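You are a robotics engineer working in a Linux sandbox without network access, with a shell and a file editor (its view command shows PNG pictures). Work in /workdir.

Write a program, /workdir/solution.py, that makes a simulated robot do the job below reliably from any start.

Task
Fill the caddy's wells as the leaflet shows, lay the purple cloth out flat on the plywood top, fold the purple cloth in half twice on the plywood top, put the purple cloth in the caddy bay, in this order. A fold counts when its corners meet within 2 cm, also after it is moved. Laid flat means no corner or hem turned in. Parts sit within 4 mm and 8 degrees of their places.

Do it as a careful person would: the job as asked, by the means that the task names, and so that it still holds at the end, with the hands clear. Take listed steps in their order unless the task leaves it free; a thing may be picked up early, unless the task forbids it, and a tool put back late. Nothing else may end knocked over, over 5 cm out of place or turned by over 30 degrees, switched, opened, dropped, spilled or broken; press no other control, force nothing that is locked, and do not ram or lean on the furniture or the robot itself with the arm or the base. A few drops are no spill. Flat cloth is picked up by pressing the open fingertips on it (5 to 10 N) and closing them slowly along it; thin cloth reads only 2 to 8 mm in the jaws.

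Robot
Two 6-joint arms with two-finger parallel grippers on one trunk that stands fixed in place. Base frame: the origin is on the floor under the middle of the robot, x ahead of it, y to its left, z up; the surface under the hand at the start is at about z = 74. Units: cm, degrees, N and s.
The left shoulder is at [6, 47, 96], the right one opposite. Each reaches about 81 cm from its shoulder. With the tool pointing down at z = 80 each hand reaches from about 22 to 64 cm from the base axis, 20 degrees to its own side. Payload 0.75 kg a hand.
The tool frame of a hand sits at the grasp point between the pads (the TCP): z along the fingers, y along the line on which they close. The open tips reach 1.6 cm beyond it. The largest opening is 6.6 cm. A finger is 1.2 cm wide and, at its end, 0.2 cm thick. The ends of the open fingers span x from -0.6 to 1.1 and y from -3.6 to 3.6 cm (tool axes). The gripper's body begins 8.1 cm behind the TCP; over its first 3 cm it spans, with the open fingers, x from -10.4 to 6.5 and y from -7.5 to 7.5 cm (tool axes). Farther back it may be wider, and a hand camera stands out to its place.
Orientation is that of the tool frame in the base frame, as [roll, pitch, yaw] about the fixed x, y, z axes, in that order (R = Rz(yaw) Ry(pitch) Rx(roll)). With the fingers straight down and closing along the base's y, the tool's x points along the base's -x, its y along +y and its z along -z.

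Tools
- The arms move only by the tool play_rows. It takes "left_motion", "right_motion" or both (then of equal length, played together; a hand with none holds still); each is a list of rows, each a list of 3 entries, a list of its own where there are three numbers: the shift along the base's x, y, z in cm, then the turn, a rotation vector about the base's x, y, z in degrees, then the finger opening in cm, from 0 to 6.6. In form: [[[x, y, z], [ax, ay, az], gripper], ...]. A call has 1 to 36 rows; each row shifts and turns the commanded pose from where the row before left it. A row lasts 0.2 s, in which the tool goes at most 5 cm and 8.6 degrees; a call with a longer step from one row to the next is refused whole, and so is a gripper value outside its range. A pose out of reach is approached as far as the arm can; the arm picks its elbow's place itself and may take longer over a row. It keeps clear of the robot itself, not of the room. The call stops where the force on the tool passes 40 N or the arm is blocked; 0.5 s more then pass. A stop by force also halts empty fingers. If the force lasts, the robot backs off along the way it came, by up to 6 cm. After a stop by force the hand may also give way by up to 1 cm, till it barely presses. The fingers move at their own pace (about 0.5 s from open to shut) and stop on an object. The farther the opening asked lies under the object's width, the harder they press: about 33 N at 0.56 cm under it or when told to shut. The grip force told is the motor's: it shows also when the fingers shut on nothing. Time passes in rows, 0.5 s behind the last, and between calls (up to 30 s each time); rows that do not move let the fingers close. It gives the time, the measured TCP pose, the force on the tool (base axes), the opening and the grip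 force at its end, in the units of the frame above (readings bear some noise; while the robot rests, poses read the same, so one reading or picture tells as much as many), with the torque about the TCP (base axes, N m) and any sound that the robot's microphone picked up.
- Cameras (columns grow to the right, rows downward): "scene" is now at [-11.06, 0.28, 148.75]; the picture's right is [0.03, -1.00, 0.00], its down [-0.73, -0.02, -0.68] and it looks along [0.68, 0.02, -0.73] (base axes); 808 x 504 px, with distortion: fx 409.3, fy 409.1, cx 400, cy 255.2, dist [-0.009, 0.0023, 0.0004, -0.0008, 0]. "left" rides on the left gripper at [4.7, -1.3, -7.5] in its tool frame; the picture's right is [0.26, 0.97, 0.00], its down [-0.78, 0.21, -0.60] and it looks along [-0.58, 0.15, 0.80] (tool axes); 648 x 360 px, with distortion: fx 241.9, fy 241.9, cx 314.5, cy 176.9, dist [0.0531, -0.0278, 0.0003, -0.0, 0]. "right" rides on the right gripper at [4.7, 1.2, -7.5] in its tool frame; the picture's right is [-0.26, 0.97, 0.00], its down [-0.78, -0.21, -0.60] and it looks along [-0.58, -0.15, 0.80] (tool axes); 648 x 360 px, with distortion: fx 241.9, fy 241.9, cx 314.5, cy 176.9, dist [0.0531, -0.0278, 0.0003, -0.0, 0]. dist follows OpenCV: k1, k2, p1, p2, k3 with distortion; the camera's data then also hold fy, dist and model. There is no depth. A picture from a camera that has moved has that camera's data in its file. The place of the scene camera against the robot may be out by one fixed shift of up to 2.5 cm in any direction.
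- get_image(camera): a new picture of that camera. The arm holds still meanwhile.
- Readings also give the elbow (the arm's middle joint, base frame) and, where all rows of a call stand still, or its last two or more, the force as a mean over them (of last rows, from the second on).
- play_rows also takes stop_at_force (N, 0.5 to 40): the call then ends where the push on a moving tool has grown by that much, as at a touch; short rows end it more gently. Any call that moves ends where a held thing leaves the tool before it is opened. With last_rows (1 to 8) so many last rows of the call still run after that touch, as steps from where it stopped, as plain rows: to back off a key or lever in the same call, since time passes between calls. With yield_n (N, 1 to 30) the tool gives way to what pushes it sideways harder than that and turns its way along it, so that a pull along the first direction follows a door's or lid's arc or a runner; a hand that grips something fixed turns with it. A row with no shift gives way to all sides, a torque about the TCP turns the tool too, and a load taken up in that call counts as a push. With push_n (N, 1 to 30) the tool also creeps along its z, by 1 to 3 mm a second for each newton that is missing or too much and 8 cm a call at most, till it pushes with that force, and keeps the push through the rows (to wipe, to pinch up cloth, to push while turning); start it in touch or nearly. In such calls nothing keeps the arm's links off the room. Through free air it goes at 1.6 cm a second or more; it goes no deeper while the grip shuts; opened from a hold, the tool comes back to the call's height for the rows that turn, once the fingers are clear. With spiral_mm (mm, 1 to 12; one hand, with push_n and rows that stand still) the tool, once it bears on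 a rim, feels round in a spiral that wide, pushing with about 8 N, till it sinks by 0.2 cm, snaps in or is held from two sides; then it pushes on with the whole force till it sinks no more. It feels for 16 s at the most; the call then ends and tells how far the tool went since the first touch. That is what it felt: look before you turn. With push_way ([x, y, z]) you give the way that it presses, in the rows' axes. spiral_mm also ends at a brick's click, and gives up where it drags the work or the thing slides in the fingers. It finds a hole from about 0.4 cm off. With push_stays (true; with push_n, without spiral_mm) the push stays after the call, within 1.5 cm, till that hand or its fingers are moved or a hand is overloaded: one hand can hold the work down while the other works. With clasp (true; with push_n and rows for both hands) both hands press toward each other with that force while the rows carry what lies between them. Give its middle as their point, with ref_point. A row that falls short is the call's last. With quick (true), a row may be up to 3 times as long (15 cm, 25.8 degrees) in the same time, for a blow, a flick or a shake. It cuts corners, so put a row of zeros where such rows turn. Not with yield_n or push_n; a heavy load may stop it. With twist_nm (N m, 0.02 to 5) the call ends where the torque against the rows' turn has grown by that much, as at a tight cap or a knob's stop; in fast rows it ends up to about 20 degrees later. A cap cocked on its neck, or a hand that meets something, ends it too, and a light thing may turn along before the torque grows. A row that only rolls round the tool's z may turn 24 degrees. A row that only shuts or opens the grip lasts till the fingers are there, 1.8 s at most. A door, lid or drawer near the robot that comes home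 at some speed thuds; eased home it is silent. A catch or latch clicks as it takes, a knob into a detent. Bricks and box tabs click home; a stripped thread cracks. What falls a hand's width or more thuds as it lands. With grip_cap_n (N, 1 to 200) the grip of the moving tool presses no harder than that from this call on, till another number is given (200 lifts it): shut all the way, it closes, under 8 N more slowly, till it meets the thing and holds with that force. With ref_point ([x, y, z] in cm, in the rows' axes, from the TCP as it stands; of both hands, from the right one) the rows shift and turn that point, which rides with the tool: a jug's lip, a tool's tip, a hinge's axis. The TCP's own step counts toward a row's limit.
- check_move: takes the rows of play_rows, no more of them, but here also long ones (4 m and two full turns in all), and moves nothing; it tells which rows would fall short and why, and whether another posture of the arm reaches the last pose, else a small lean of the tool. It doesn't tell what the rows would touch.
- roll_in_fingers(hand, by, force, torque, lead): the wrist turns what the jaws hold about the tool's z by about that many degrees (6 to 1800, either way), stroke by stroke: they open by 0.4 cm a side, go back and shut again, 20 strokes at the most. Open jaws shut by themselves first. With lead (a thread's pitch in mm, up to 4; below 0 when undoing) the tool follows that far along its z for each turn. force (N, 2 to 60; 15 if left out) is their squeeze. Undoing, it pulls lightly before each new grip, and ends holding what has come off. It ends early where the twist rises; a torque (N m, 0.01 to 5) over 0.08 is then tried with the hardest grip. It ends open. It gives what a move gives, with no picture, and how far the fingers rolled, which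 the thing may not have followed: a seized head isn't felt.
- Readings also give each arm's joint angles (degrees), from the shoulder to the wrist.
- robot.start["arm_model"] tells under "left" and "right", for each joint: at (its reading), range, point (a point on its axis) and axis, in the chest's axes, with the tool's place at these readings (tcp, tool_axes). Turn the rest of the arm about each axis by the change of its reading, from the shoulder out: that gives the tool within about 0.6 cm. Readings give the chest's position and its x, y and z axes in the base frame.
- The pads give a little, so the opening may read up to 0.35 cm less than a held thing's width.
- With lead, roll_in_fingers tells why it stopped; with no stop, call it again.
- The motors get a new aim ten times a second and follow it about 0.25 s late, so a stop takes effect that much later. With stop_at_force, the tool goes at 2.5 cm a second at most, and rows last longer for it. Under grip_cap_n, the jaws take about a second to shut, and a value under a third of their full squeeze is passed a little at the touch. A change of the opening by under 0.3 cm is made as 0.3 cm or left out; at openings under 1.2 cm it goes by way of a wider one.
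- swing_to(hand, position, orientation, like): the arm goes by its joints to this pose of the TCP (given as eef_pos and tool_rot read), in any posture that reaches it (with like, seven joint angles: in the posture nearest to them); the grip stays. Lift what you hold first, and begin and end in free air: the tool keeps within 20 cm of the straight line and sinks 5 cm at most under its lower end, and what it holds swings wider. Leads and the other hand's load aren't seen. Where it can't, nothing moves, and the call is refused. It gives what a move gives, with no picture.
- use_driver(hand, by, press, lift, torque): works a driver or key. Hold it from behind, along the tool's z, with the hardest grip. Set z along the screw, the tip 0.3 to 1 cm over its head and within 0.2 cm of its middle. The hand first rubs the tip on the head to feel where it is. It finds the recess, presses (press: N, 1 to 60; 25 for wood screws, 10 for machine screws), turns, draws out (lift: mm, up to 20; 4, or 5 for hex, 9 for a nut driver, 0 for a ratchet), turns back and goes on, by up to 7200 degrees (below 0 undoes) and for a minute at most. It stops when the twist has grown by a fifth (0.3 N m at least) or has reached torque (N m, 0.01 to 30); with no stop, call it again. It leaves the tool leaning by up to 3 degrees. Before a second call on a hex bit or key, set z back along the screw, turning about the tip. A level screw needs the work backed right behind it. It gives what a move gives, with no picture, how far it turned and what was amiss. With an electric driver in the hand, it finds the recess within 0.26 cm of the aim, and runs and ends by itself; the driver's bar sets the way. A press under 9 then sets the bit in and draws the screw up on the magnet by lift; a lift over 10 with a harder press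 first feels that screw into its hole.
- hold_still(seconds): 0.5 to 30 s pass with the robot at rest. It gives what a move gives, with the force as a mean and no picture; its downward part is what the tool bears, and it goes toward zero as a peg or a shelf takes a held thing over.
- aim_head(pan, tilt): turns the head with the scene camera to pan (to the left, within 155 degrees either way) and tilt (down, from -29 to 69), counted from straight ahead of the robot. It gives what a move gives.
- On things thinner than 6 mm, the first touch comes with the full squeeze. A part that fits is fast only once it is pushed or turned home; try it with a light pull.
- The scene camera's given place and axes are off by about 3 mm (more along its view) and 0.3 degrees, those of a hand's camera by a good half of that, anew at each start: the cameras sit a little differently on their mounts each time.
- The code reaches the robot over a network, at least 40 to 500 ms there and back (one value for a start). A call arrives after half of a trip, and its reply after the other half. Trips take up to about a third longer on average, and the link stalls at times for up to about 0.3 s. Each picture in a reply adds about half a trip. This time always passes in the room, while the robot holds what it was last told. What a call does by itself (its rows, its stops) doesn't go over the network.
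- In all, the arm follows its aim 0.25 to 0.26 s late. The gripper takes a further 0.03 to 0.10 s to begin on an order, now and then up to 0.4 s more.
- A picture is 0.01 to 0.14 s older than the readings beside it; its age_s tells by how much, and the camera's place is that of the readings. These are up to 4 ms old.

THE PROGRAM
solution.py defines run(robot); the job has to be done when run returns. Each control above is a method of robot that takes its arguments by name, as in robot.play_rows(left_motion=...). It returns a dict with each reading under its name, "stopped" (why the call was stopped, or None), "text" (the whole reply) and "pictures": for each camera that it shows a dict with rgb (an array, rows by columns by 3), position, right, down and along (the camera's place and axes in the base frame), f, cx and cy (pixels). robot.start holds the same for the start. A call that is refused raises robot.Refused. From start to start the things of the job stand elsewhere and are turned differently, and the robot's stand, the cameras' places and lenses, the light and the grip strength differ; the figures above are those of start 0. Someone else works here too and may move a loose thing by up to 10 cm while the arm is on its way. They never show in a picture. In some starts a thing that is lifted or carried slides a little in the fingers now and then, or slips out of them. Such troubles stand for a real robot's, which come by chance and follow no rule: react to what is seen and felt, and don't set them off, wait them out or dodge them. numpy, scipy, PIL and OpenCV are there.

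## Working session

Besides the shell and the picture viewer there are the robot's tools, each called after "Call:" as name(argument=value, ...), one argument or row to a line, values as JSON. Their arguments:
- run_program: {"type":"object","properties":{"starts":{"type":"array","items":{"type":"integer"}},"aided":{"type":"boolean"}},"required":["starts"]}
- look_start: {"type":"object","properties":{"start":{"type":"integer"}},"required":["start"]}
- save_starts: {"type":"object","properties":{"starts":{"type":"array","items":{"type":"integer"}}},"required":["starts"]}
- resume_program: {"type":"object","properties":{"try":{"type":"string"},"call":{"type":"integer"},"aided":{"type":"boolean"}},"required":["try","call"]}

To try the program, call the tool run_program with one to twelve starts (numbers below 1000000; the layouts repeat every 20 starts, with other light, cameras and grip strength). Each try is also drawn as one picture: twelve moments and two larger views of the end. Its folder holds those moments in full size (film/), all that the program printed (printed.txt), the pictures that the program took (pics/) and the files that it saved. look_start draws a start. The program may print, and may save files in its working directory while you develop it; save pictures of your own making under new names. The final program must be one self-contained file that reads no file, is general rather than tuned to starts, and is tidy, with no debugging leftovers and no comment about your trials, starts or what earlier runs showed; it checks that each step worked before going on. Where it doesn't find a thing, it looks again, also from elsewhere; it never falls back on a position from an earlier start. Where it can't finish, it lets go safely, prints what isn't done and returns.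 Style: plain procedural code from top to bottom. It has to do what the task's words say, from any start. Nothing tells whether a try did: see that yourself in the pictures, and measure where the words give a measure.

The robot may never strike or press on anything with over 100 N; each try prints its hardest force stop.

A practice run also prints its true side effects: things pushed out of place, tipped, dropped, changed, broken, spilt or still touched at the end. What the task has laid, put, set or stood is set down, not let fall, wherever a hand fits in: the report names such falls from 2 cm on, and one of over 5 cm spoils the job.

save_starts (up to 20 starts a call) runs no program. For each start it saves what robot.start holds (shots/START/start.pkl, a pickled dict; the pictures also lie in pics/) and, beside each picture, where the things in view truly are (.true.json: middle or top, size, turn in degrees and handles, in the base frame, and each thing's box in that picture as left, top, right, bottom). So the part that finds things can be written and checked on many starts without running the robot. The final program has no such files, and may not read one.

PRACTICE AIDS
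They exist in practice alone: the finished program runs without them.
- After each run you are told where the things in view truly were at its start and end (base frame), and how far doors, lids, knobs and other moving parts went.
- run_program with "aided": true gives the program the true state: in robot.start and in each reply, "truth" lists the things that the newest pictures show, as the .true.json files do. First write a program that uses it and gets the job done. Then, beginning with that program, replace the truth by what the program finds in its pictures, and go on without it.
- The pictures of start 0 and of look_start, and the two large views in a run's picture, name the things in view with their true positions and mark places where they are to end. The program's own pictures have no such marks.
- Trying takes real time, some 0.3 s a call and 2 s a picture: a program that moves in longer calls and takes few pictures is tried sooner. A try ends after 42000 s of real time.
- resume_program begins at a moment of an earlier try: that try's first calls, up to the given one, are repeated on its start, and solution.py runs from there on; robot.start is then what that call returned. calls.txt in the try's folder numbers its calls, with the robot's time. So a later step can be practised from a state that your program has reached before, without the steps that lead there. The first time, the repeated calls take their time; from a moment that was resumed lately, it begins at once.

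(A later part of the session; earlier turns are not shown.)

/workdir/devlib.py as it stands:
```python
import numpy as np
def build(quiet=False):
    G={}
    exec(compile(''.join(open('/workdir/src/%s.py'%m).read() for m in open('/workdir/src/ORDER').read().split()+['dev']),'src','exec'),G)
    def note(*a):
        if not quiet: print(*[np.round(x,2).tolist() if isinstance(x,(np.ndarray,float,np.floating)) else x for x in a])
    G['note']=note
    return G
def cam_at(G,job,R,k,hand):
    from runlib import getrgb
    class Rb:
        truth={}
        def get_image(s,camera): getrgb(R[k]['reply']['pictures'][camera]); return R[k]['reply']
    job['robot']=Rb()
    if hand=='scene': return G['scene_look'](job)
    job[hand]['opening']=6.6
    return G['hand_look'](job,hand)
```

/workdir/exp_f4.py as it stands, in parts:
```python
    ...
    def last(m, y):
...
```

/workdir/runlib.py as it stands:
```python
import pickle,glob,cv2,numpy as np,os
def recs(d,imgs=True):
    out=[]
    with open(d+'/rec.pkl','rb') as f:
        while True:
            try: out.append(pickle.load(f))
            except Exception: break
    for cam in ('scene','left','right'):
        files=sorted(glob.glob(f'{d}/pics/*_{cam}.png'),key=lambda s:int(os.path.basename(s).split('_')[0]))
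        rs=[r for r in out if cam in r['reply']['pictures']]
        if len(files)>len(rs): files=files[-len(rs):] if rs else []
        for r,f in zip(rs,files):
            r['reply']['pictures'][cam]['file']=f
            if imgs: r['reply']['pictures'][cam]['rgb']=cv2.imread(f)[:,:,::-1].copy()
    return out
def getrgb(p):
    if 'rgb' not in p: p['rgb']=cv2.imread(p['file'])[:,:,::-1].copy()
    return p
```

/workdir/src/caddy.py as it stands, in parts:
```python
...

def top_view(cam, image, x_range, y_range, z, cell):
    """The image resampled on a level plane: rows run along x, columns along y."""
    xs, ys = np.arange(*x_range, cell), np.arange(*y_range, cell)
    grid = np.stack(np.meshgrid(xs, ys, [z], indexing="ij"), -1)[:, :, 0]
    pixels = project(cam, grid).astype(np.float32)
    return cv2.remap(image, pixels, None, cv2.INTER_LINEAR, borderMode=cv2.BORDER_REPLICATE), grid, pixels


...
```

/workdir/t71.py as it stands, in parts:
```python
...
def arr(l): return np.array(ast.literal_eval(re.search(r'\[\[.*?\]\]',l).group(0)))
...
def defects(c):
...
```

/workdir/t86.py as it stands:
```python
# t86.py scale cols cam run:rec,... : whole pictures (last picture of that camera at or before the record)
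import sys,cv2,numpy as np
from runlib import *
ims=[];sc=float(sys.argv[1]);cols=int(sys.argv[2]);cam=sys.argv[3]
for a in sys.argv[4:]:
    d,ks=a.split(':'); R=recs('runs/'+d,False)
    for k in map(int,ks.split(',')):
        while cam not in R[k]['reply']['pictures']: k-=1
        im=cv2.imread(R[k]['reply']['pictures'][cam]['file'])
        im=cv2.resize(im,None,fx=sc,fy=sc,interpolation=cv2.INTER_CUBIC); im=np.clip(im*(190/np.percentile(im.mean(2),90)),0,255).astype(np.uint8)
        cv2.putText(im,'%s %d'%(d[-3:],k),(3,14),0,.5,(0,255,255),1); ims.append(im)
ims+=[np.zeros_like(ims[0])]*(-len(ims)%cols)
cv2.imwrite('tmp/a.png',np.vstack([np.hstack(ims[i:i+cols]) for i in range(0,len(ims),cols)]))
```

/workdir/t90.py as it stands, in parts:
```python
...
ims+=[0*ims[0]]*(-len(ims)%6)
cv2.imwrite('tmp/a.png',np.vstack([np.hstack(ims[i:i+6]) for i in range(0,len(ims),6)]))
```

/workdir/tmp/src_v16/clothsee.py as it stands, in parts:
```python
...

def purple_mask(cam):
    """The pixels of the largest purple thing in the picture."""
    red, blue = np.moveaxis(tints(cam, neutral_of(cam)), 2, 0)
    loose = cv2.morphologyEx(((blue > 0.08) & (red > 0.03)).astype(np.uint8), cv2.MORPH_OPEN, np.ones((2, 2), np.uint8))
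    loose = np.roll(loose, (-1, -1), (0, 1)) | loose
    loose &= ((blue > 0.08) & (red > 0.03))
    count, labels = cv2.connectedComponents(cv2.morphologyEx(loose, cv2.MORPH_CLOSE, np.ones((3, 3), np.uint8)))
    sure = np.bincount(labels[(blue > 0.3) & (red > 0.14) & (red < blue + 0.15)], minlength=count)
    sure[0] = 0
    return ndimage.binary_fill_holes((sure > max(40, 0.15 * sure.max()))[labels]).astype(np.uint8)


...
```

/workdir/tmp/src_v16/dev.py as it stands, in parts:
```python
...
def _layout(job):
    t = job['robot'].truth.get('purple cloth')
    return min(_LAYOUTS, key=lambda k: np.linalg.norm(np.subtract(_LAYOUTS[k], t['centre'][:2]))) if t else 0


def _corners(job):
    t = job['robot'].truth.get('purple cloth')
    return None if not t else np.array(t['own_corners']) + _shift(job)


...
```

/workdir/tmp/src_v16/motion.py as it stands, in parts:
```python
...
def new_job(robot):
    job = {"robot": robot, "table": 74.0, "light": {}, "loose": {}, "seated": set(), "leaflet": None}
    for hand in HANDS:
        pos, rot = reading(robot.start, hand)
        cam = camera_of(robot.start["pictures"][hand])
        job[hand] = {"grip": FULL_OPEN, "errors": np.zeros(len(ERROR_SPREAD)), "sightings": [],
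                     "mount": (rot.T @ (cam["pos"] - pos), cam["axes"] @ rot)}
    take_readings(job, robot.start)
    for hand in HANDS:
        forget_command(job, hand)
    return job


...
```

```bash
cd /workdir && cat > t94.py <<'E'
# near-row B/D corner: offsets from the fingertip at tent / hang / laid, and of its partner
import re,ast,glob,sys,numpy as np
from t71 import arr,defects
for d in sorted(sum([glob.glob('runs/%s_start*'%r) for r in sys.argv[1:]],[])):
    try: L=open(d+'/log.txt').read().split('\n')
    except: continue
    info={}
    for l in L:
        if 'GAPS flat' in l:
            c=arr(l);e=defects(c);m=c.mean(0)
            info={k:dict(e=e[i],z=c[i,2]-74.1,pos=('far ' if c[i,0]>m[0] else 'near')+('L' if c[i,1]>m[1] else 'R')) for i,k in enumerate('ABCD')}
        elif info and 'FLAPS' in l and any(t in l for t in ('tent 1','hang 1','laid 1')):
            tag=l.split()[4];tip=ast.literal_eval(re.search(r'tip (\[.*?\])',l).group(1))
            for k,v in re.findall(r'([ABCD])(\[.*?\])',l):
                v=np.array(ast.literal_eval(v));v[2]-=tip[2]-74.1;info[k][tag]=v
        elif 'GAPS fold1' in l and info:
            c=arr(l)
            for i,k in enumerate('ABCD'):
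                I=info[k]
                if k in 'BD' and I['pos'][:4]=='near' and 'hang' in I and 'laid' in I:
                    j=np.argsort(np.linalg.norm(c-c[i],axis=1))[1];J=info['ABCD'[j]];s=np.array([1,1 if I['pos'][-1]=='L' else -1,1])
                    if 'hang' in J: print(d[5:].replace('_start',':'),k,I['pos'],'e %.1f z %.1f'%(I['e'],I['z']),'hang',(I['hang']*s).round(1),'minus partner',((I['hang']-J['hang'])*s).round(1),'end',((c[i]-c[j])*s).round(1),'%.1f'%np.linalg.norm(c[i]-c[j]))
            break
E
python3 t94.py 036 037 041 044 | tr -s ' '
```

```text
036:61 D nearR e 0.1 z 0.0 hang [ -3.2 1. -13.2] minus partner [-1.7 -1.2 -0.2] end [ 0.1 -0.5 -0.5] 0.7
036:62 B nearR e 0.1 z 0.0 hang [ 1.7 1. -13.3] minus partner [-0.6 -0.6 -0.3] end [-0.1 -0.1 -0.2] 0.2
036:64 B nearL e 0.1 z 0.0 hang [ -1.3 1.4 -13.4] minus partner [0. 0.4 0.1] end [-0.7 0.1 0. ] 0.7
036:66 D nearR e 0.6 z 0.0 hang [ -1.6 0.8 -13.4] minus partner [-0.2 -0.5 0.1] end [-0.3 -0.4 -0.1] 0.5
036:72 D nearR e 0.6 z 0.2 hang [ -2.4 0.8 -12.6] minus partner [-0.9 -1.2 -0.4] end [-0.5 -3.7 0. ] 3.7
037:82 B nearL e 0.7 z 1.5 hang [ -4. 0.7 -12. ] minus partner [-2. 0.6 1.3] end [-3.1 -2.5 -0.1] 4.0
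037:83 B nearL e 0.5 z 0.1 hang [ -1.9 0.2 -13.9] minus partner [-0.3 0. 0.1] end [-0.5 -0.4 -0.1] 0.6
037:84 B nearL e 0.3 z 0.0 hang [ -1.2 0.1 -13.3] minus partner [ 0.2 -0.6 0.3] end [-0.8 -0.4 0. ] 0.9
037:85 B nearR e 0.4 z 0.3 hang [ 1. 1.4 -12.6] minus partner [-2.4 0.2 0. ] end [ 0.2 -0.6 -0.5] 0.8
037:87 B nearL e 0.1 z 0.4 hang [ -1.2 0.5 -13.7] minus partner [-1.7 0.3 0.1] end [-0.6 0.6 -1.2] 1.5
037:94 B nearR e 0.6 z 0.0 hang [ -0.3 0.2 -13.9] minus partner [-1.5 -1.9 -0.6] end [-0.1 -0.2 -0.1] 0.2
041:101 D nearR e 0.2 z 0.0 hang [ -2.5 1.4 -13.6] minus partner [-1.2 -0.5 0.1] end [ 0. -0.3 -0.2] 0.4
041:103 B nearL e 0.6 z 0.0 hang [ -2.1 0. -13.2] minus partner [-1.4 -0.3 0.3] end [-0.7 -0.2 -0.8] 1.1
041:107 B nearR e 0.3 z 0.2 hang [ -2.8 -0.1 -12.7] minus partner [-4. -2. 0.1] end [-0.9 -0.6 -2. ] 2.3
041:109 B nearL e 1.0 z 0.0 hang [ -1. 1.3 -13.2] minus partner [-0.3 -0.3 0.2] end [-0.9 -0.3 0. ] 0.9
041:113 B nearL e 0.2 z 0.0 hang [ -1.1 0.5 -13.9] minus partner [-1.1 0. 0.2] end [-0.5 0. -0.2] 0.5
041:115 D nearL e 0.4 z 0.0 hang [ -0.9 -1.4 -13.1] minus partner [-0.2 -2.5 0.8] end [-1.5 -1.5 0.4] 2.2
041:116 B nearR e 0.3 z 0.0 hang [ 1.8 -0.3 -13.5] minus partner [-1.3 -0.9 -0.1] end [-0.4 0.1 -0.2] 0.5
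041:119 D nearR e 0.3 z 0.0 hang [ -2.4 2. -12.5] minus partner [-3.5 -0.3 0.5] end [-0.5 -0.1 -0.1] 0.5
044:140 B nearL e 0.5 z 0.0 hang [ -1.7 0.2 -12.7] minus partner [ 0.6 -1.3 0.7] end [-1.2 -1.5 -0.3] 1.9
044:141 D nearL e 1.8 z 1.0 hang [ -2.1 -0.2 -12.7] minus partner [-1.1 -1. 0.9] end [-0.9 -0.1 0. ] 0.9
044:142 B nearL e 0.3 z 0.0 hang [ -1.5 0.4 -13.4] minus partner [-0.3 -0.7 -0.4] end [-0.5 -0.4 -0.3] 0.7
044:143 D nearR e 0.8 z 0.0 hang [ 2.4 1.1 -12.5] minus partner [-0.1 -0.4 0.3] end [-1.2 0.1 0. ] 1.2
044:144 B nearR e 1.3 z 0.1 hang [ -0.9 1.4 -13.1] minus partner [-2.9 -0.1 0.3] end [-0.6 -0.5 -0.5] 0.9
044:145 B nearR e 1.1 z 0.0 hang [ 2. 1.5 -12. ] minus partner [-0.7 -0.8 0.4] end [-2.5 0.3 0. ] 2.5
044:146 D nearL e 0.8 z 0.2 hang [ -1.6 0.9 -13.3] minus partner [-0.1 -0.7 -0.3] end [-0.7 -0.2 0. ] 0.7
044:147 B nearL e 0.1 z 0.0 hang [ -1.5 0.5 -13.7] minus partner [-0.6 -0.1 0.1] end [-0.8 0.1 0. ] 0.8
044:148 D nearR e 0.9 z 0.0 hang [ 0.6 1.3 -14. ] minus partner [-0.9 -0.8 -0.7] end [-0.3 -0.2 -0.1] 0.4
044:149 B nearL e 0.3 z 0.0 hang [ -0.9 1.3 -13.3] minus partner [-0.4 -0.1 0.2] end [-0.7 -0.3 -0.3] 0.8
044:150 B nearL e 0.3 z 0.2 hang [ -1.3 0.8 -13.8] minus partner [-1.9 0.4 0.1] end [-0.9 0.5 -1.2] 1.6
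```

```bash
cd /workdir && grep -E "GAPS (fold2|turned|shoved|bay)|FLAPS (laid 2|open|shut|hung 3|laid 3)" runs/044_start149/log.txt | tail -12 | cut -c1-210; cat > t95.py <<'E'
# offsets of the layers in the packet (outward x = hems side, outward y = open end), by stage
import re,ast,glob,sys,numpy as np
from t71 import arr
out={}
for d in sorted(sum([glob.glob('runs/%s_start*'%r) for r in sys.argv[1:]],[])):
    try: L=open(d+'/log.txt').read().split('\n')
    except: continue
    st={}
    for l in L:
        if 'GAPS flat' in l:
            c=arr(l);m=c.mean(0);pos={('F' if c[i,0]>m[0] else 'N')+('L' if c[i,1]>m[1] else 'R'):i for i in range(4)};st={}
        elif 'GAPS fold2' in l: st['f2']=arr(l)
        elif 'GAPS end' in l: st['end']=arr(l)
    if len(st)==2 and len(pos)==4 and np.ptp(st['end'],axis=0).max()<5 and np.ptp(st['f2'],axis=0).max()<5:
        row=[]
        for k,s in (('f2',[1,-1,1]),('end',[-1,1,1])):
            c=st[k][[pos[p] for p in ('NR','FR','FL','NL')]]*s; c=c-c[:2].mean(0); out.setdefault(k,[]).append(c)
            row.append(' '.join('%4.1f,%4.1f,%4.1f|'%tuple(p) for p in c[[0,2,3]]))
        print(d[5:].replace('_start',':'),'ABCD'[pos['NL']],row[0],' => ',row[1],'%.1f'%max(np.linalg.norm(a-b) for a in c for b in c))
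for k,v in out.items(): print(k,np.mean(v,0).round(2).tolist(),np.std(v,0).round(2).tolist())
E
python3 t95.py 041 044
```

```text
[294 578 670] FLAPS shut left tip [39.0, 70.8, 74.6] hold 0.26 A[4.4, 1.9, 0.9] B[3.7, 1.6, 0.5] C[4.0, -28.0, 0.0] D[4.2, -27.6, 0.7] top 75.4
[301 587 707] FLAPS laid 2 left tip [39.1, 44.2, 75.7] hold 0.26 A[4.4, -1.7, 2.0] B[3.8, -1.2, 2.5] C[4.0, -1.5, 0.0] D[4.3, -1.1, 0.7] top 77.0
[305 595 718] GAPS fold2 [0.8, 0.5, 0.9, 0.6, 0.6, 0.9] [[43.3, 42.2, 74.3], [42.7, 42.7, 74.6], [43.1, 42.7, 74.1], [43.4, 43.1, 74.3]] top 76.8
[312 613 764] GAPS turned [1.3, 0.5, 0.7, 1.1, 0.5, 0.8] [[44.2, 62.4, 74.3], [43.0, 62.0, 74.7], [43.9, 62.1, 74.1], [43.5, 62.4, 74.3]] top 76.3
[319 628 815] GAPS turned [1.5, 0.6, 0.5, 1.5, 0.5, 1.1] [[28.6, 67.7, 74.3], [28.7, 66.3, 74.8], [29.0, 67.6, 74.1], [28.6, 67.2, 74.2]] top 76.2
[326 644 853] GAPS shoved [1.6, 0.9, 0.4, 2.0, 0.8, 1.3] [[29.2, 72.8, 73.0], [29.2, 71.8, 74.3], [29.5, 72.4, 72.4], [29.2, 72.5, 73.2]] top 76.2
[333 659 886] GAPS shoved [1.4, 1.0, 0.4, 2.0, 1.0, 1.1] [[28.9, 72.3, 74.0], [29.0, 71.1, 74.8], [29.3, 72.1, 73.1], [29.0, 71.9, 74.0]] top 76.1
[340 668 893] FLAPS open left tip [34.7, 69.1, 74.6] hold 5.96 A[-5.8, 3.2, -0.1] B[-5.7, 2.0, 0.7] C[-5.4, 3.0, -1.0] D[-5.7, 2.8, -0.1] top 76.1
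[343 671 902] FLAPS shut left tip [34.9, 70.4, 74.6] hold 0.46 A[-5.8, 2.5, 0.5] B[-5.9, 1.1, 0.9] C[-5.2, 2.5, -0.2] D[-5.7, 2.2, 0.4] top 76.4
[348 681 936] FLAPS hung 3 left tip [39.3, -12.1, 92.2] hold 0.45 A[-5.3, 3.1, 18.7] B[-5.3, 2.3, 18.1] C[-4.2, 3.7, 18.7] D[-5.1, 2.9, 18.3] top 94.0
[354 688 964] FLAPS laid 3 left tip [39.3, 0.0, 76.1] hold 0.45 A[-5.4, 3.0, 2.2] B[-5.5, 1.7, 1.8] C[-4.1, 3.8, 1.1] D[-4.6, 3.3, 1.8] top 77.7
[358 696 978] GAPS bay [1.5, 0.4, 0.6, 2.2, 1.0, 2.0] [[33.8, 3.3, 74.7], [33.6, 1.9, 75.1], [34.6, 3.8, 74.5], [34.2, 3.7, 74.6]] top 77.1
041:101 A -0.1,-0.1,-0.1| -1.3,-2.2, 0.2|  0.0,-0.4, 0.2|  =>   0.0,-0.2,-0.0| -0.7,-1.9, 0.4|  0.6,-1.1, 0.8| 2.1
041:103 B -0.4, 0.1,-0.1|  0.4, 1.3,-0.6| -0.2, 0.5, 0.2|  =>  -0.4, 0.2, 0.0|  0.4, 0.2,-0.1|  0.1,-1.1, 0.8| 1.7
041:107 A -0.1,-0.3,-0.2| -0.1, 1.2, 0.3| -0.9, 1.3, 0.3|  =>  -0.2,-0.2,-0.0|  0.1, 0.4, 0.5| -0.4, 0.2, 0.5| 0.8
041:109 B -0.3, 0.1,-0.1|  0.6, 0.7, 0.2| -0.2, 0.4, 0.4|  =>  -0.4, 0.1,-0.1|  0.6, 0.0, 0.4|  0.1,-0.8, 0.6| 1.2
041:113 B -0.3, 0.0,-0.1|  0.1, 0.4, 0.1| -0.3, 0.1, 0.5|  =>  -0.2, 0.0,-0.0|  0.2,-0.1, 0.2| -0.0,-0.8, 0.5| 1.0
041:115 D  0.0, 0.1,-0.1|  0.5, 0.2, 0.5| -0.9,-1.4, 0.5|  =>  -0.2, 0.2, 0.0|  0.6,-0.3, 0.5| -0.6,-2.8, 0.5| 3.1
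041:116 C -0.2, 0.0,-0.1|  0.2, 0.7, 0.1| -0.2, 0.5, 0.3|  =>  -0.1, 0.0,-0.0|  0.4,-0.0, 0.2|  0.2,-0.5, 0.5| 0.8
041:119 A -0.2,-0.0,-0.1| -0.2, 1.3,-0.1| -0.6, 1.4, 0.1|  =>  -0.2,-0.1,-0.0|  0.0, 0.7, 0.2| -0.1, 0.3, 0.4| 0.8
044:140 B -0.1, 0.0,-0.1| -0.4, 0.4, 0.4| -1.5,-1.4, 0.4|  =>  -0.1,-0.1,-0.1| -0.4, 0.1, 0.4| -1.1,-2.1, 0.4| 2.5
044:141 C -0.2,-0.2,-0.1| -0.0, 0.9,-0.1| -0.4, 0.6, 0.6|  =>  -0.1,-0.1,-0.3|  0.1, 0.4, 0.9| -0.4, 0.0, 0.9| 1.4
044:142 B -0.3, 0.3,-0.4|  0.1, 0.9, 0.3| -0.3, 0.2, 0.4|  =>  -0.4, 0.3,-0.2|  0.6, 0.0, 0.5|  0.2,-0.7, 0.6| 1.5
044:143 A -0.6, 0.0, 0.0|  0.3, 0.9, 0.5|  0.0, 1.0, 0.6|  =>  -0.6, 0.1, 0.0|  0.1, 0.3, 0.6|  0.1,-0.1, 0.6| 1.1
044:144 A -0.2,-0.2,-0.2|  0.1, 1.4, 0.1| -0.3, 1.2, 0.3|  =>  -0.2,-0.3,-0.2|  0.2, 0.8, 0.4|  0.2, 0.3, 0.5| 1.3
044:145 A -1.2, 0.2, 0.0|  0.4, 1.0, 0.1|  0.1, 0.6, 1.0|  =>  -1.0, 0.3, 0.0|  0.2, 0.1, 0.3|  0.1,-0.9, 0.8| 2.1
044:146 D -0.1,-0.1,-0.1|  0.1, 0.4, 0.7| -0.5,-0.1, 0.7|  =>  -0.1, 0.0,-0.1|  0.1,-0.1, 0.7| -0.0,-1.1, 0.8| 1.4
044:147 B -0.0, 0.0,-0.1|  0.3, 1.5, 0.0| -0.5, 1.5, 0.3|  =>  -0.1, 0.0,-0.0|  0.7, 0.4, 0.2|  0.5,-0.2, 0.5| 0.9
044:148 C -0.1,-0.1,-0.1|  0.8, 0.8, 0.1|  0.5, 0.6, 0.4|  =>  -0.0,-0.1,-0.0|  0.9, 0.0, 0.2|  0.7,-0.4, 0.5| 1.0
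044:149 B -0.1, 0.2,-0.1|  0.0, 0.7, 0.1| -0.5, 0.2, 0.4|  =>  -0.2, 0.0,-0.0|  0.6,-0.5, 0.2|  0.8,-1.9, 0.5| 2.2
044:150 B -0.0,-0.1,-0.1| -0.1, 0.6, 0.0| -1.0, 0.7, 0.8|  =>  -0.1,-0.1,-0.0| -0.1,-0.1, 0.2| -0.3,-0.8, 0.9| 1.2
f2 [[-0.25, -0.0, -0.1], [0.25, 0.0, 0.1], [0.09, 0.69, 0.17], [-0.41, 0.41, 0.46]] [[0.25, 0.16, 0.08], [0.25, 0.16, 0.08], [0.42, 0.78, 0.27], [0.45, 0.79, 0.22]]
end [[-0.25, 0.0, -0.08], [0.25, 0.0, 0.08], [0.24, 0.03, 0.36], [0.03, -0.76, 0.6]] [[0.23, 0.15, 0.08], [0.23, 0.15, 0.08], [0.38, 0.54, 0.21], [0.44, 0.81, 0.16]]
```

```bash
cd /workdir && cat > t96.py <<'E'
# creep of FL and NL (outward y) by stage
import re,ast,glob,sys,numpy as np
from t71 import arr
T=[]
for d in sorted(sum([glob.glob('runs/%s_start*'%r) for r in sys.argv[1:]],[])):
    try: L=open(d+'/log.txt').read().split('\n')
    except: continue
    st=None;box=None
    for l in L:
        if '] box' in l: box=[float(x) for x in re.findall(r'-?\d+\.\d*(?:e-?\d+)?',l[l.index('box'):].replace('float64',''))]
        if 'GAPS flat' in l:
            c=arr(l);m=c.mean(0);pos={('F' if c[i,0]>m[0] else 'N')+('L' if c[i,1]>m[1] else 'R'):i for i in range(4)};st=None
        elif 'GAPS fold2' in l: st=[]
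        if st is not None and 'GAPS' in l and 'end' not in l and len(pos)==4:
            c=arr(l)[[pos[p] for p in ('NR','FR','FL','NL')]]
            if np.ptp(c,axis=0).max()>5: st=None;continue
            v=c[:,:2].mean(0)-box[:2];a=np.degrees(np.arctan2(v[1],v[0]))-45;a=np.radians(box[2]+90*round((a-box[2])/90))
            y=(c[:,:2]-c[:2,:2].mean(0))@[np.cos(a),np.sin(a)]
            st.append((l.split()[4],y[2],y[3],float(l.split()[-1])-74))
    if st: print(d[5:].replace('_start',':'),' | '.join('%s %4.1f %4.1f h%.1f'%(s[0][:2],*s[1:]) for s in st))
E
python3 t96.py 041 044
```

```text
041:101 fo -2.2 -0.5 h2.0 | tu -2.3 -0.9 h1.8 | tu -2.3 -1.0 h1.7 | sh -2.3 -0.8 h1.7 | sh -1.9 -0.5 h1.6 | ba -1.8 -1.1 h2.2
041:103 fo  1.3  0.6 h2.4 | tu  1.4  0.5 h2.3 | tu  1.3  0.4 h2.3 | sh  0.9  0.5 h2.3 | sh  0.9  0.5 h2.2 | ba  0.2 -1.2 h3.0
041:107 fo  1.2  1.4 h2.0 | tu  1.1  1.1 h2.0 | tu  1.1  1.2 h2.1 | sh  1.1  1.2 h2.0 | ba  0.4  0.2 h2.2
041:109 fo  0.7  0.4 h2.6 | tu  0.7  0.3 h2.5 | tu  0.7  0.2 h2.5 | sh  0.7  0.5 h2.4 | sh  0.6  0.3 h2.4 | ba -0.0 -0.8 h3.1
041:113 fo  0.4  0.1 h2.7 | tu  0.4  0.0 h2.5 | tu  0.3 -0.0 h2.5 | sh  0.4  0.1 h2.4 | ba -0.1 -0.8 h2.8
041:115 fo  0.1 -1.3 h2.4 | tu  0.2 -1.5 h2.3 | tu  0.1 -1.6 h2.3 | sh  0.1 -1.6 h2.3 | sh  0.2 -1.5 h2.2 | ba -0.4 -2.8 h2.7
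041:116 fo  0.7  0.5 h1.9 | tu  0.6  0.4 h1.8 | tu  0.6  0.3 h1.7 | sh  0.5  0.3 h1.6 | sh  0.6  0.2 h1.6 | ba -0.1 -0.6 h1.9
041:119 fo  1.3  1.4 h1.9 | tu  1.3  1.2 h1.9 | tu  1.3  1.2 h2.0 | sh  1.1  1.0 h2.0 | sh  1.2  1.1 h2.0 | ba  0.7  0.3 h2.1
044:140 fo  0.4 -1.2 h2.5 | tu  0.5 -1.2 h2.5 | tu  0.3 -1.5 h3.3 | sh  0.7 -1.2 h3.0 | ba  0.1 -2.0 h3.5
044:141 fo  0.9  0.7 h1.8 | tu  0.8  0.6 h1.8 | tu  0.8  0.6 h1.7 | sh  0.8  0.5 h1.7 | sh  0.8  0.5 h1.7 | ba  0.4  0.1 h4.0
044:142 fo  0.9  0.3 h2.9 | tu  0.9  0.2 h2.6 | tu  0.7 -0.0 h2.5 | sh  0.7 -0.0 h2.3 | ba -0.0 -0.7 h2.9
044:143 fo  0.8  1.0 h3.4 | tu  0.9  0.3 h2.8 | tu  0.9  0.4 h2.7 | sh  0.9  0.4 h2.7 | sh  1.1  0.6 h2.6 | ba  0.3 -0.1 h3.5
044:144 fo  1.3  1.3 h1.8 | tu  1.3  1.0 h1.8 | tu  1.2  0.9 h1.9 | sh  1.3  1.0 h1.9 | sh  1.3  0.9 h1.9 | ba  0.8  0.3 h2.1
044:145 fo  1.0  0.6 h3.5 | tu  1.1  0.4 h3.0 | tu  1.0  0.3 h3.2 | sh  1.1  0.6 h3.3 | ba  0.1 -0.9 h3.5 | ba  0.1 -0.9 h3.5
044:146 fo  0.4 -0.0 h2.6 | tu  0.4 -0.1 h2.5 | tu  0.3 -0.3 h2.5 | sh  0.6  0.0 h2.4 | sh  0.4 -0.1 h2.3 | ba -0.2 -0.5 h3.0 | ba -0.1 -1.1 h2.0
044:147 fo  1.5  1.5 h2.7 | tu  1.5  1.4 h2.5 | tu  1.4  1.2 h2.5 | sh  1.5  1.3 h2.4 | sh  1.4  1.3 h2.3 | ba  0.3 -0.2 h2.9
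044:148 fo  0.8  0.6 h1.8 | tu  0.8  0.5 h1.9 | tu  0.7  0.4 h1.9 | sh  0.7  0.4 h1.9 | ba -0.0 -0.4 h2.2
044:149 fo  0.7  0.2 h2.8 | tu  0.5 -0.7 h2.3 | tu  0.3 -1.1 h2.2 | sh  0.3 -0.7 h2.2 | sh  0.3 -0.9 h2.1 | ba -0.5 -1.9 h3.1
044:150 fo  0.6  0.8 h2.7 | tu  0.6  0.5 h2.6 | tu  0.5  0.3 h2.8 | sh  0.6  0.4 h2.8 | sh  0.6  0.6 h2.7 | ba -0.0 -0.7 h3.7
```

```bash
cd /workdir && cat > t97.py <<'E'
# last inspection picture of the near-row B/D corner, zoomed, with the fold-1 gap
import re,ast,glob,sys,numpy as np,cv2
from t71 import arr,defects
from runlib import *
import devlib
G=devlib.build(True)
ims=[]
for d in sorted(sum([glob.glob('runs/%s_start*'%r) for r in sys.argv[1:]],[])):
    L=open(d+'/log.txt').read().split('\n');R=None;last={};near=None
    for i,l in enumerate(L):
        if '   true ' in l and 'corner' in L[i-1]:
            last[l.split()[4]]=(int(l[1:].split()[0]),L[i-1],l)
        elif 'GAPS flat' in l:
            c=arr(l);m=c.mean(0);near='B' if c[1,0]<m[0] else 'D';e=defects(c)['ABCD'.index(near)]
        elif 'GAPS fold1' in l and near in last:
            c=arr(l);gap=np.sort(np.linalg.norm(c-c['ABCD'.index(near)],axis=1))[1]
            k,lc,lt=last[near];R=recs(d,False)
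            cam=G['camera_of'](getrgb(R[k]['reply']['pictures']['left']))
            T=[t for t in R[k]['reply']['truth'] if t['name']=='purple cloth']
            p=np.array(T[0]['own_corners']['ABCD'.index(near)]) if T else np.r_[ast.literal_eval(re.search(r'corner (\[.*?\])',lc).group(1)),74]
            px=G['project'](cam,p[None])[0]
            mask=G['purple_mask'](cam);ys,xs=np.nonzero(mask)
            im=cv2.getRectSubPix(cam['rgb'][:,:,::-1].astype(np.uint8).copy(),(110,90),(float(px[0]),float(px[1])))
            im=cv2.resize(im,None,fx=2.4,fy=2.4,interpolation=cv2.INTER_CUBIC);im=np.clip(im*(200/np.percentile(im.mean(2),95)),0,255).astype(np.uint8)
            cv2.putText(im,'%s %s gap %.1f e %.1f v%s'%(d[-3:],near,gap,e,lc.split()[-2]),(3,14),0,.5,(0,255,255),1);ims.append(im);break
cols=5;ims+=[np.zeros_like(ims[0])]*(-len(ims)%cols)
cv2.imwrite('tmp/a.png',np.vstack([np.hstack(ims[i:i+cols]) for i in range(0,len(ims),cols)]))
E
python3 t97.py 041 044
```

```text
(no output)
```

View /workdir/tmp/a.png

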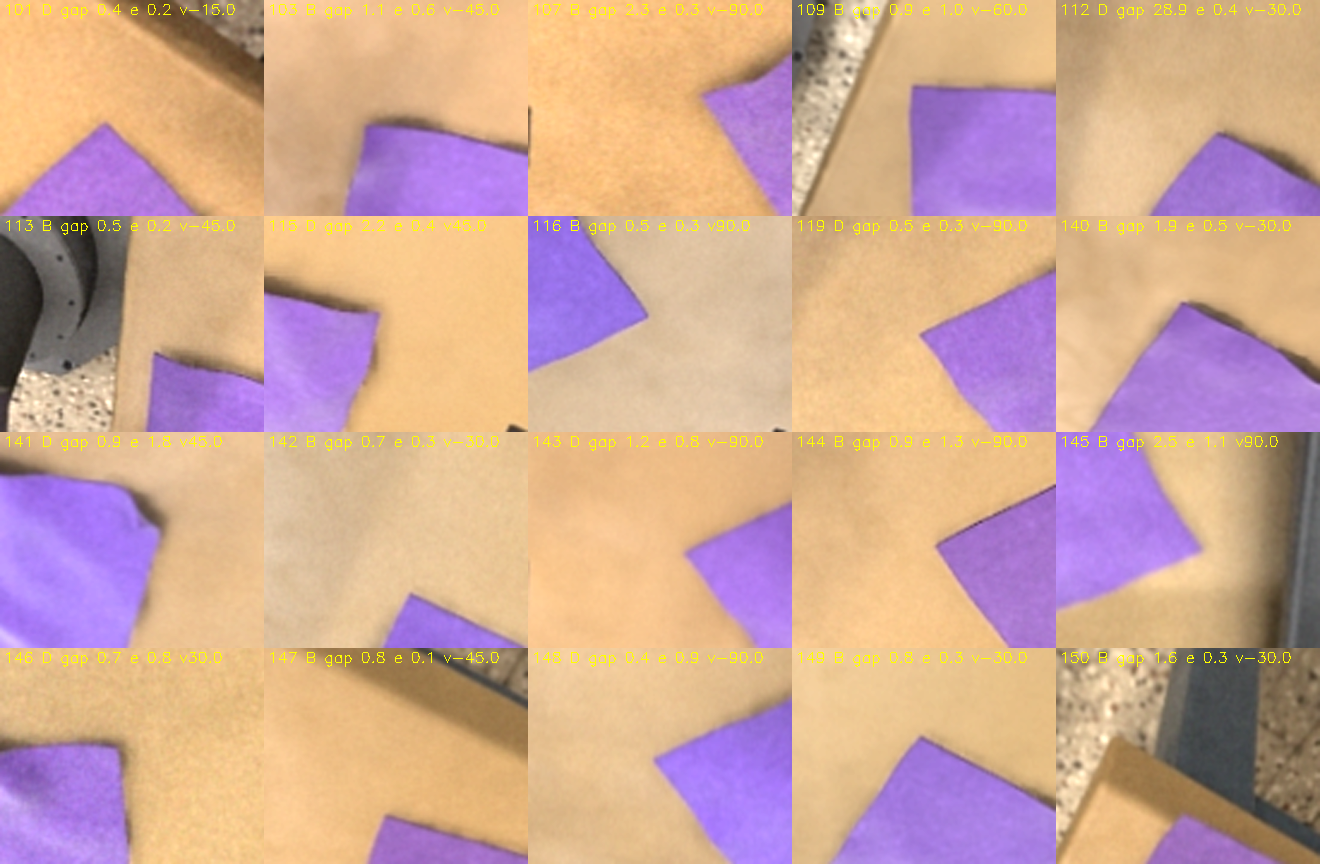

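```bash
cd /workdir && cat > t98.py <<'E'
# t98.py run:corner ... : that corner in every picture from the flat state till after fold 1 (zoomed)
import re,ast,glob,sys,numpy as np,cv2
from runlib import *
import devlib
G=devlib.build(True)
rows=[]
for a in sys.argv[1:]:
    d,name=a.split(':');d='runs/'+d;R=recs(d,False);L=open(d+'/log.txt').read().split('\n')
    k0=[int(l[1:].split()[0]) for l in L if 'GAPS flat' in l][0];k1=[int(l[1:].split()[0]) for l in L if 'GAPS shoved' in l][0]
    ims=[]
    for k in range(k0-13,k1+9):
        for h,p in R[k]['reply']['pictures'].items():
            T=[t for t in R[k]['reply'].get('truth') or [] if t['name']=='purple cloth']
            if not T or 'file' not in p: continue
            cam=G['camera_of'](getrgb(p));pt=np.array(T[0]['own_corners']['ABCD'.index(name)])
            px=G['project'](cam,pt[None])[0];far=(pt-cam['pos'])@cam['axes'][2]
            if far<3 or not(0<px[0]<cam['rgb'].shape[1] and 0<px[1]<cam['rgb'].shape[0]): continue
            w=int(np.clip(cam['f'] if np.isscalar(cam['f']) else cam['f'][0],1,999)*16/far)
            im=cv2.getRectSubPix(cam['rgb'][:,:,::-1].astype(np.uint8).copy(),(w,w),(float(px[0]),float(px[1])))
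            im=cv2.resize(im,(190,190),interpolation=cv2.INTER_CUBIC);im=np.clip(im*(200/np.percentile(im.mean(2),95)),0,255).astype(np.uint8)
            cv2.putText(im,'%s %d %s z%.1f'%(d[-3:],k,h[0],pt[2]-74.1),(3,14),0,.5,(0,255,255),1);ims.append(im)
    rows.append(ims[:7]+[np.zeros_like(ims[0])]*(7-len(ims[:7])))
cv2.imwrite('tmp/a.png',np.vstack([np.hstack(r) for r in rows]))
E
python3 t98.py 044_start145:B 044_start143:D 044_start140:B 041_start115:D
```

```text
(no output)
```

View /workdir/tmp/a.png

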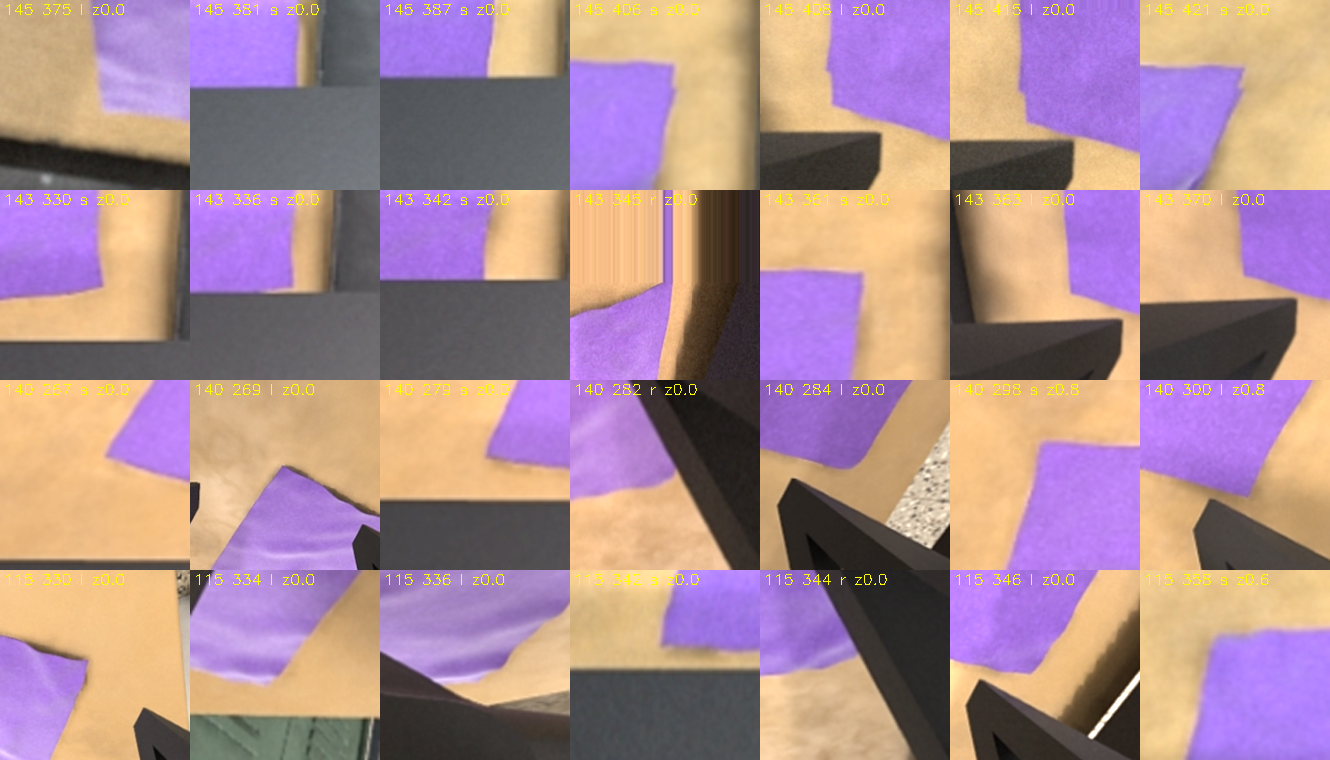

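```bash
cd /workdir && awk -F'[][ ]' '$2>=376 && $2<=406' runs/044_start145/log.txt | grep -E "hem|SPOT|gathered|FLAPS|GAPS|plan|slid|touch" | cut -c1-215; grep -h "] hem" runs/04[14]_*/log.txt | awk '{print $5,$NF}' | tr '\n' ' '
```

```text
[378 737 904] slid [0.86, -0.11, 0.22]
[381 743 913] plan 3.6 [[(31+34j), (30+39j), (1-0j)], [(44+14j), (44+14j), (1-0j)], [(29+14j), (27+9j), (1-0j)]]
[384 751 922] slid [0.44, -0.61, 0.32]
[387 755 927] GAPS flat [29.2, 29.1, 29.6, 28.4, 41.4, 40.8] [[19.7, 40.5, 74.9], [20.6, 11.3, 74.1], [49.0, 11.2, 74.1], [49.3, 40.3, 74.3]] top 75.2
[390 764 934] hem right -13.91 14.82 [-14.85, -14.83] width 28.72
[392 768 937] hem left -15.25 15.03 [15.05, 15.06] width 30.28
[392 768 937] SPOT right [34.7, 13.01] to corners [31.29, 14.21, 14.41, 30.92]
[392 768 937] SPOT left [34.61, 39.94] to corners [14.92, 31.91, 32.17, 14.69]
[394 772 941] touch [[-0.11, -0.31, 0.61], [0.12, -0.02, 0.64]]
[395 774 945] touch [[-0.11, -0.03, 0.6], [0.03, 0.08, 0.68]]
[396 782 977] gathered [([34.8, 39.93, 74.3], 0.77, [-2.4, -0.1, 13.7]), ([34.99, 14.06, 74.64], 0.25, [-6.1, -10.5, 14.8])]
[396 782 977] FLAPS gathered 1 left tip [34.8, 39.9, 74.3] hold 0.77 A[-13.0, 0.7, 0.8] D[12.9, 1.2, 0.5] top 75.6
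[396 782 977] FLAPS gathered 1 right tip [35.0, 14.1, 74.6] hold 0.25 B[-12.6, -2.9, 0.0] C[12.9, -2.5, 0.0] top 75.6
[399 787 994] FLAPS tent 1 left tip [34.7, 40.0, 75.5] hold 0.22 A[-13.0, 0.5, 0.8] D[13.0, 0.9, 0.5] top 76.7
[399 787 994] FLAPS tent 1 right tip [35.1, 13.5, 75.8] hold 0.23 B[-12.8, -2.5, 0.0] C[12.7, -2.2, 0.0] top 76.7
[400 791 1005] FLAPS hang 1 left tip [51.5, 40.6, 88.9] hold 0.22 A[-1.3, 0.7, 1.3] D[0.1, 0.4, 1.3] top 90.1
[400 791 1005] FLAPS hang 1 right tip [51.0, 14.5, 88.3] hold 0.23 B[2.0, -1.5, 2.2] C[2.7, -2.3, 1.8] top 90.1
[401 795 1020] FLAPS laid 1 left tip [29.2, 41.1, 75.0] hold 0.22 A[12.8, 0.5, 0.2] D[13.3, 0.6, 0.5] top 76.1
[401 795 1020] FLAPS laid 1 right tip [29.2, 14.4, 75.0] hold 0.23 B[10.5, -2.6, 0.0] C[13.0, -2.3, 0.0] top 76.1
[406 812 1051] GAPS fold1 [29.8, 29.5, 0.5, 2.5, 29.4, 29.9] [[42.1, 41.5, 74.3], [39.6, 11.8, 74.1], [42.1, 12.1, 74.1], [42.5, 41.6, 74.6]] top 76.3
right 29.64 left 28.98 right 29.54 left 29.7 right 29.78 left 29.91 right 29.72 left 29.46 right 29.55 left nan right 29.48 left 29.46 right 29.12 left 29.88 right 29.64 left 29.74 right 29.82 left 29.77 right 29.8 left 30.01 right 29.71 left 29.62 right 29.42 left 29.54 right 30.15 left 29.88 right 29.85 left 29.54 right 29.22 left 29.96 right 29.4 left 29.55 right 28.72 left 30.28 right 29.49 left 29.64 right 29.29 left 30.25 right 29.34 left 29.48 right 29.82 left 29.72 right 29.61 left 29.57 
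```

```bash
cd /workdir && awk -F'[][ ]' '$2>=348 && $2<=388' runs/044_start145/log.txt | grep -E "SEE|plan|place" | cut -c1-215; python3 t86.py 0.9 2 right 044_start145:390,400 && cp tmp/a.png tmp/b.png && python3 t86.py 0.9 2 left 044_start145:392,408 && python3 -c "
import cv2,numpy as np
cv2.imwrite('/workdir/tmp/a.png',np.vstack([cv2.imread('/workdir/tmp/b.png'),cv2.imread('/workdir/tmp/a.png')]))"
```

```text
[355 682 841] SEE 0.92 40.85 0 open 0.94 top 76.0 [[26.0, 59.5, 74.9], [41.9, 34.9, 74.1], [66.8, 51.0, 74.1], [49.6, 72.0, 74.2]] sides [26.7, 29.3, 29.7, 27.1]
[355 682 842] plan 2.36 [[(47+41j), (37+13j), (1-0j)], [(56+19j), (56+19j), (1-0j)], [(44+41j), (44+41j), (1-0j)]]
[361 698 863] SEE 0.97 41.36 0 open 1.0 top 75.2 [[19.9, 34.6, 74.9], [31.4, 7.7, 74.1], [58.7, 19.4, 74.1], [46.7, 46.1, 74.6]] sides [29.2, 29.3, 29.7, 29.3]
[367 708 870] place [8.44, 5.26] 23.0 233.41 13.61 9
[367 708 871] plan 7.85 [[(42+42j), (48+47j), (1-0j)], [(37+19j), (27+9j), (1-0j)], [(28+9j), (28+9j), (1-0j)]]
[373 724 887] SEE 0.98 41.6 0 open 1.0 top 75.1 [[25.2, 43.4, 74.9], [31.9, 14.9, 74.1], [60.5, 21.2, 74.1], [54.0, 49.9, 74.6]] sides [29.5, 29.3, 29.3, 29.4]
[375 728 891] place [12.17, 10.65] 12.0 227.68 13.61 11
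[375 728 892] plan 5.93 [[(37+18j), (27+9j), (1-0j)], [(29+9j), (29+9j), (1-0j)], [(34+34j), (34+34j), (1-0j)]]
[381 743 912] SEE 0.96 41.78 0 open 1.0 top 75.2 [[19.9, 35.6, 74.9], [21.5, 6.4, 74.1], [51.1, 8.0, 74.1], [49.1, 37.3, 74.6]] sides [29.3, 29.3, 29.6, 29.4]
[381 743 912] place [4.5, 0.05] 3.0 46.77 13.61 13
[381 743 913] plan 3.6 [[(31+34j), (30+39j), (1-0j)], [(44+14j), (44+14j), (1-0j)], [(29+14j), (27+9j), (1-0j)]]
[387 755 927] SEE 0.92 40.25 0 open 0.99 top 75.2 [[19.7, 40.5, 74.9], [20.6, 11.3, 74.1], [49.0, 11.2, 74.1], [49.3, 40.3, 74.3]] sides [29.6, 29.2, 28.4, 29.1]
[387 755 927] place [3.53, 4.34] -1.0 20.19 13.61 15
```

View /workdir/tmp/a.png

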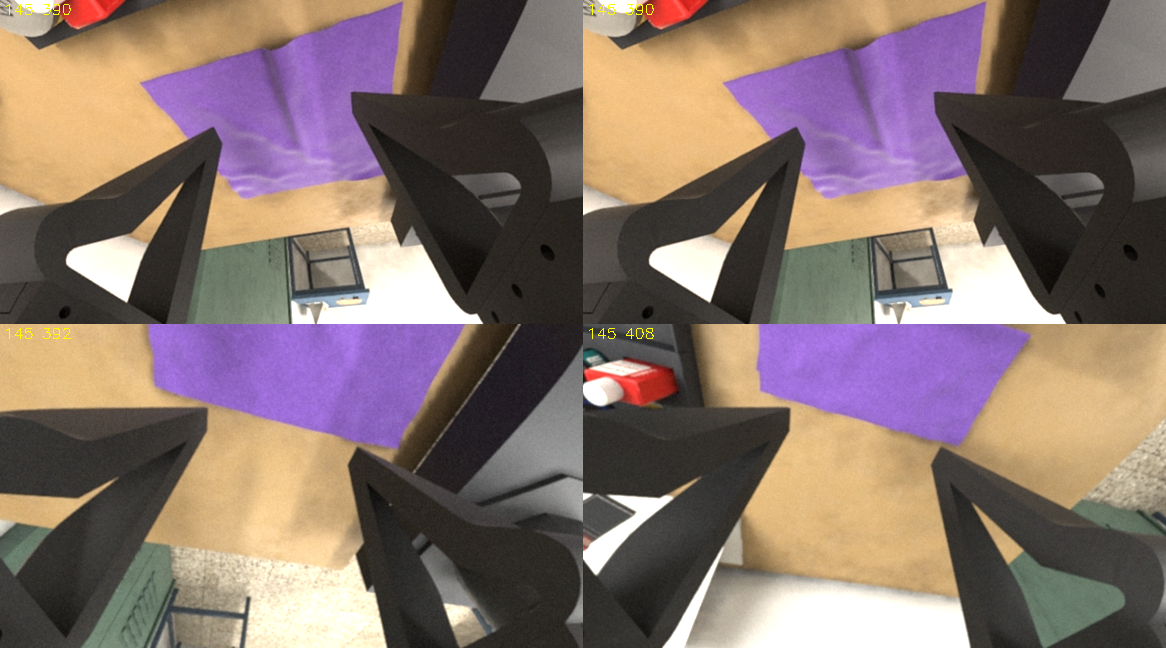

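```bash
cd /workdir && cat > t99.py <<'E'
# both left corners in the left hand's hem view, rectified to the table plane
import re,ast,glob,sys,numpy as np,cv2
from t71 import arr,defects
from runlib import *
import devlib
G=devlib.build(True)
ims=[]
for d in sorted(sum([glob.glob('runs/%s_start*'%r) for r in sys.argv[1:]],[])):
    L=open(d+'/log.txt').read().split('\n');k=None
    for i,l in enumerate(L):
        if 'GAPS flat' in l: c0=arr(l);m=c0.mean(0)
        elif '] hem left' in l: k=int(l[1:].split()[0])
        elif 'GAPS fold1' in l and k:
            c=arr(l);R=recs(d,False)
            if 'file' not in R[k]['reply']['pictures']['left']: break
            cam=G['camera_of'](getrgb(R[k]['reply']['pictures']['left']))
            T=[t for t in R[k]['reply']['truth'] if t['name']=='purple cloth'][0]
            for j in range(4):
                if c0[j,1]>m[1] and j in (1,3):
                    gap=np.sort(np.linalg.norm(c-c[j],axis=1))[1];p=np.array(T['own_corners'][j])
                    im,_,_=G['top_view'](cam,cam['rgb'][:,:,::-1].astype(np.uint8).copy(),(p[0]-7,p[0]+7),(p[1]-8,p[1]+6),74.1,.065)
                    im=np.clip(im[::-1,::-1][:215,:215]*(200/np.percentile(im.mean(2),95)),0,255).astype(np.uint8).copy()
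                    v=p-cam['pos']
                    cv2.putText(im,'%s %s g%.1f el%.0f az%.0f'%(d[-3:],'N' if c0[j,0]<m[0] else 'F',gap,np.degrees(np.arctan2(-v[2],np.hypot(*v[:2]))),np.degrees(np.arctan2(v[1],v[0]))),(3,14),0,.5,(0,0,0),1);ims.append(im)
            break
cols=6;ims+=[np.zeros_like(ims[0])]*(-len(ims)%cols)
cv2.imwrite('tmp/a.png',np.vstack([np.hstack(ims[i:i+cols]) for i in range(0,len(ims),cols)]))
E
python3 t99.py 037 041 044
```

```text
(no output)
```

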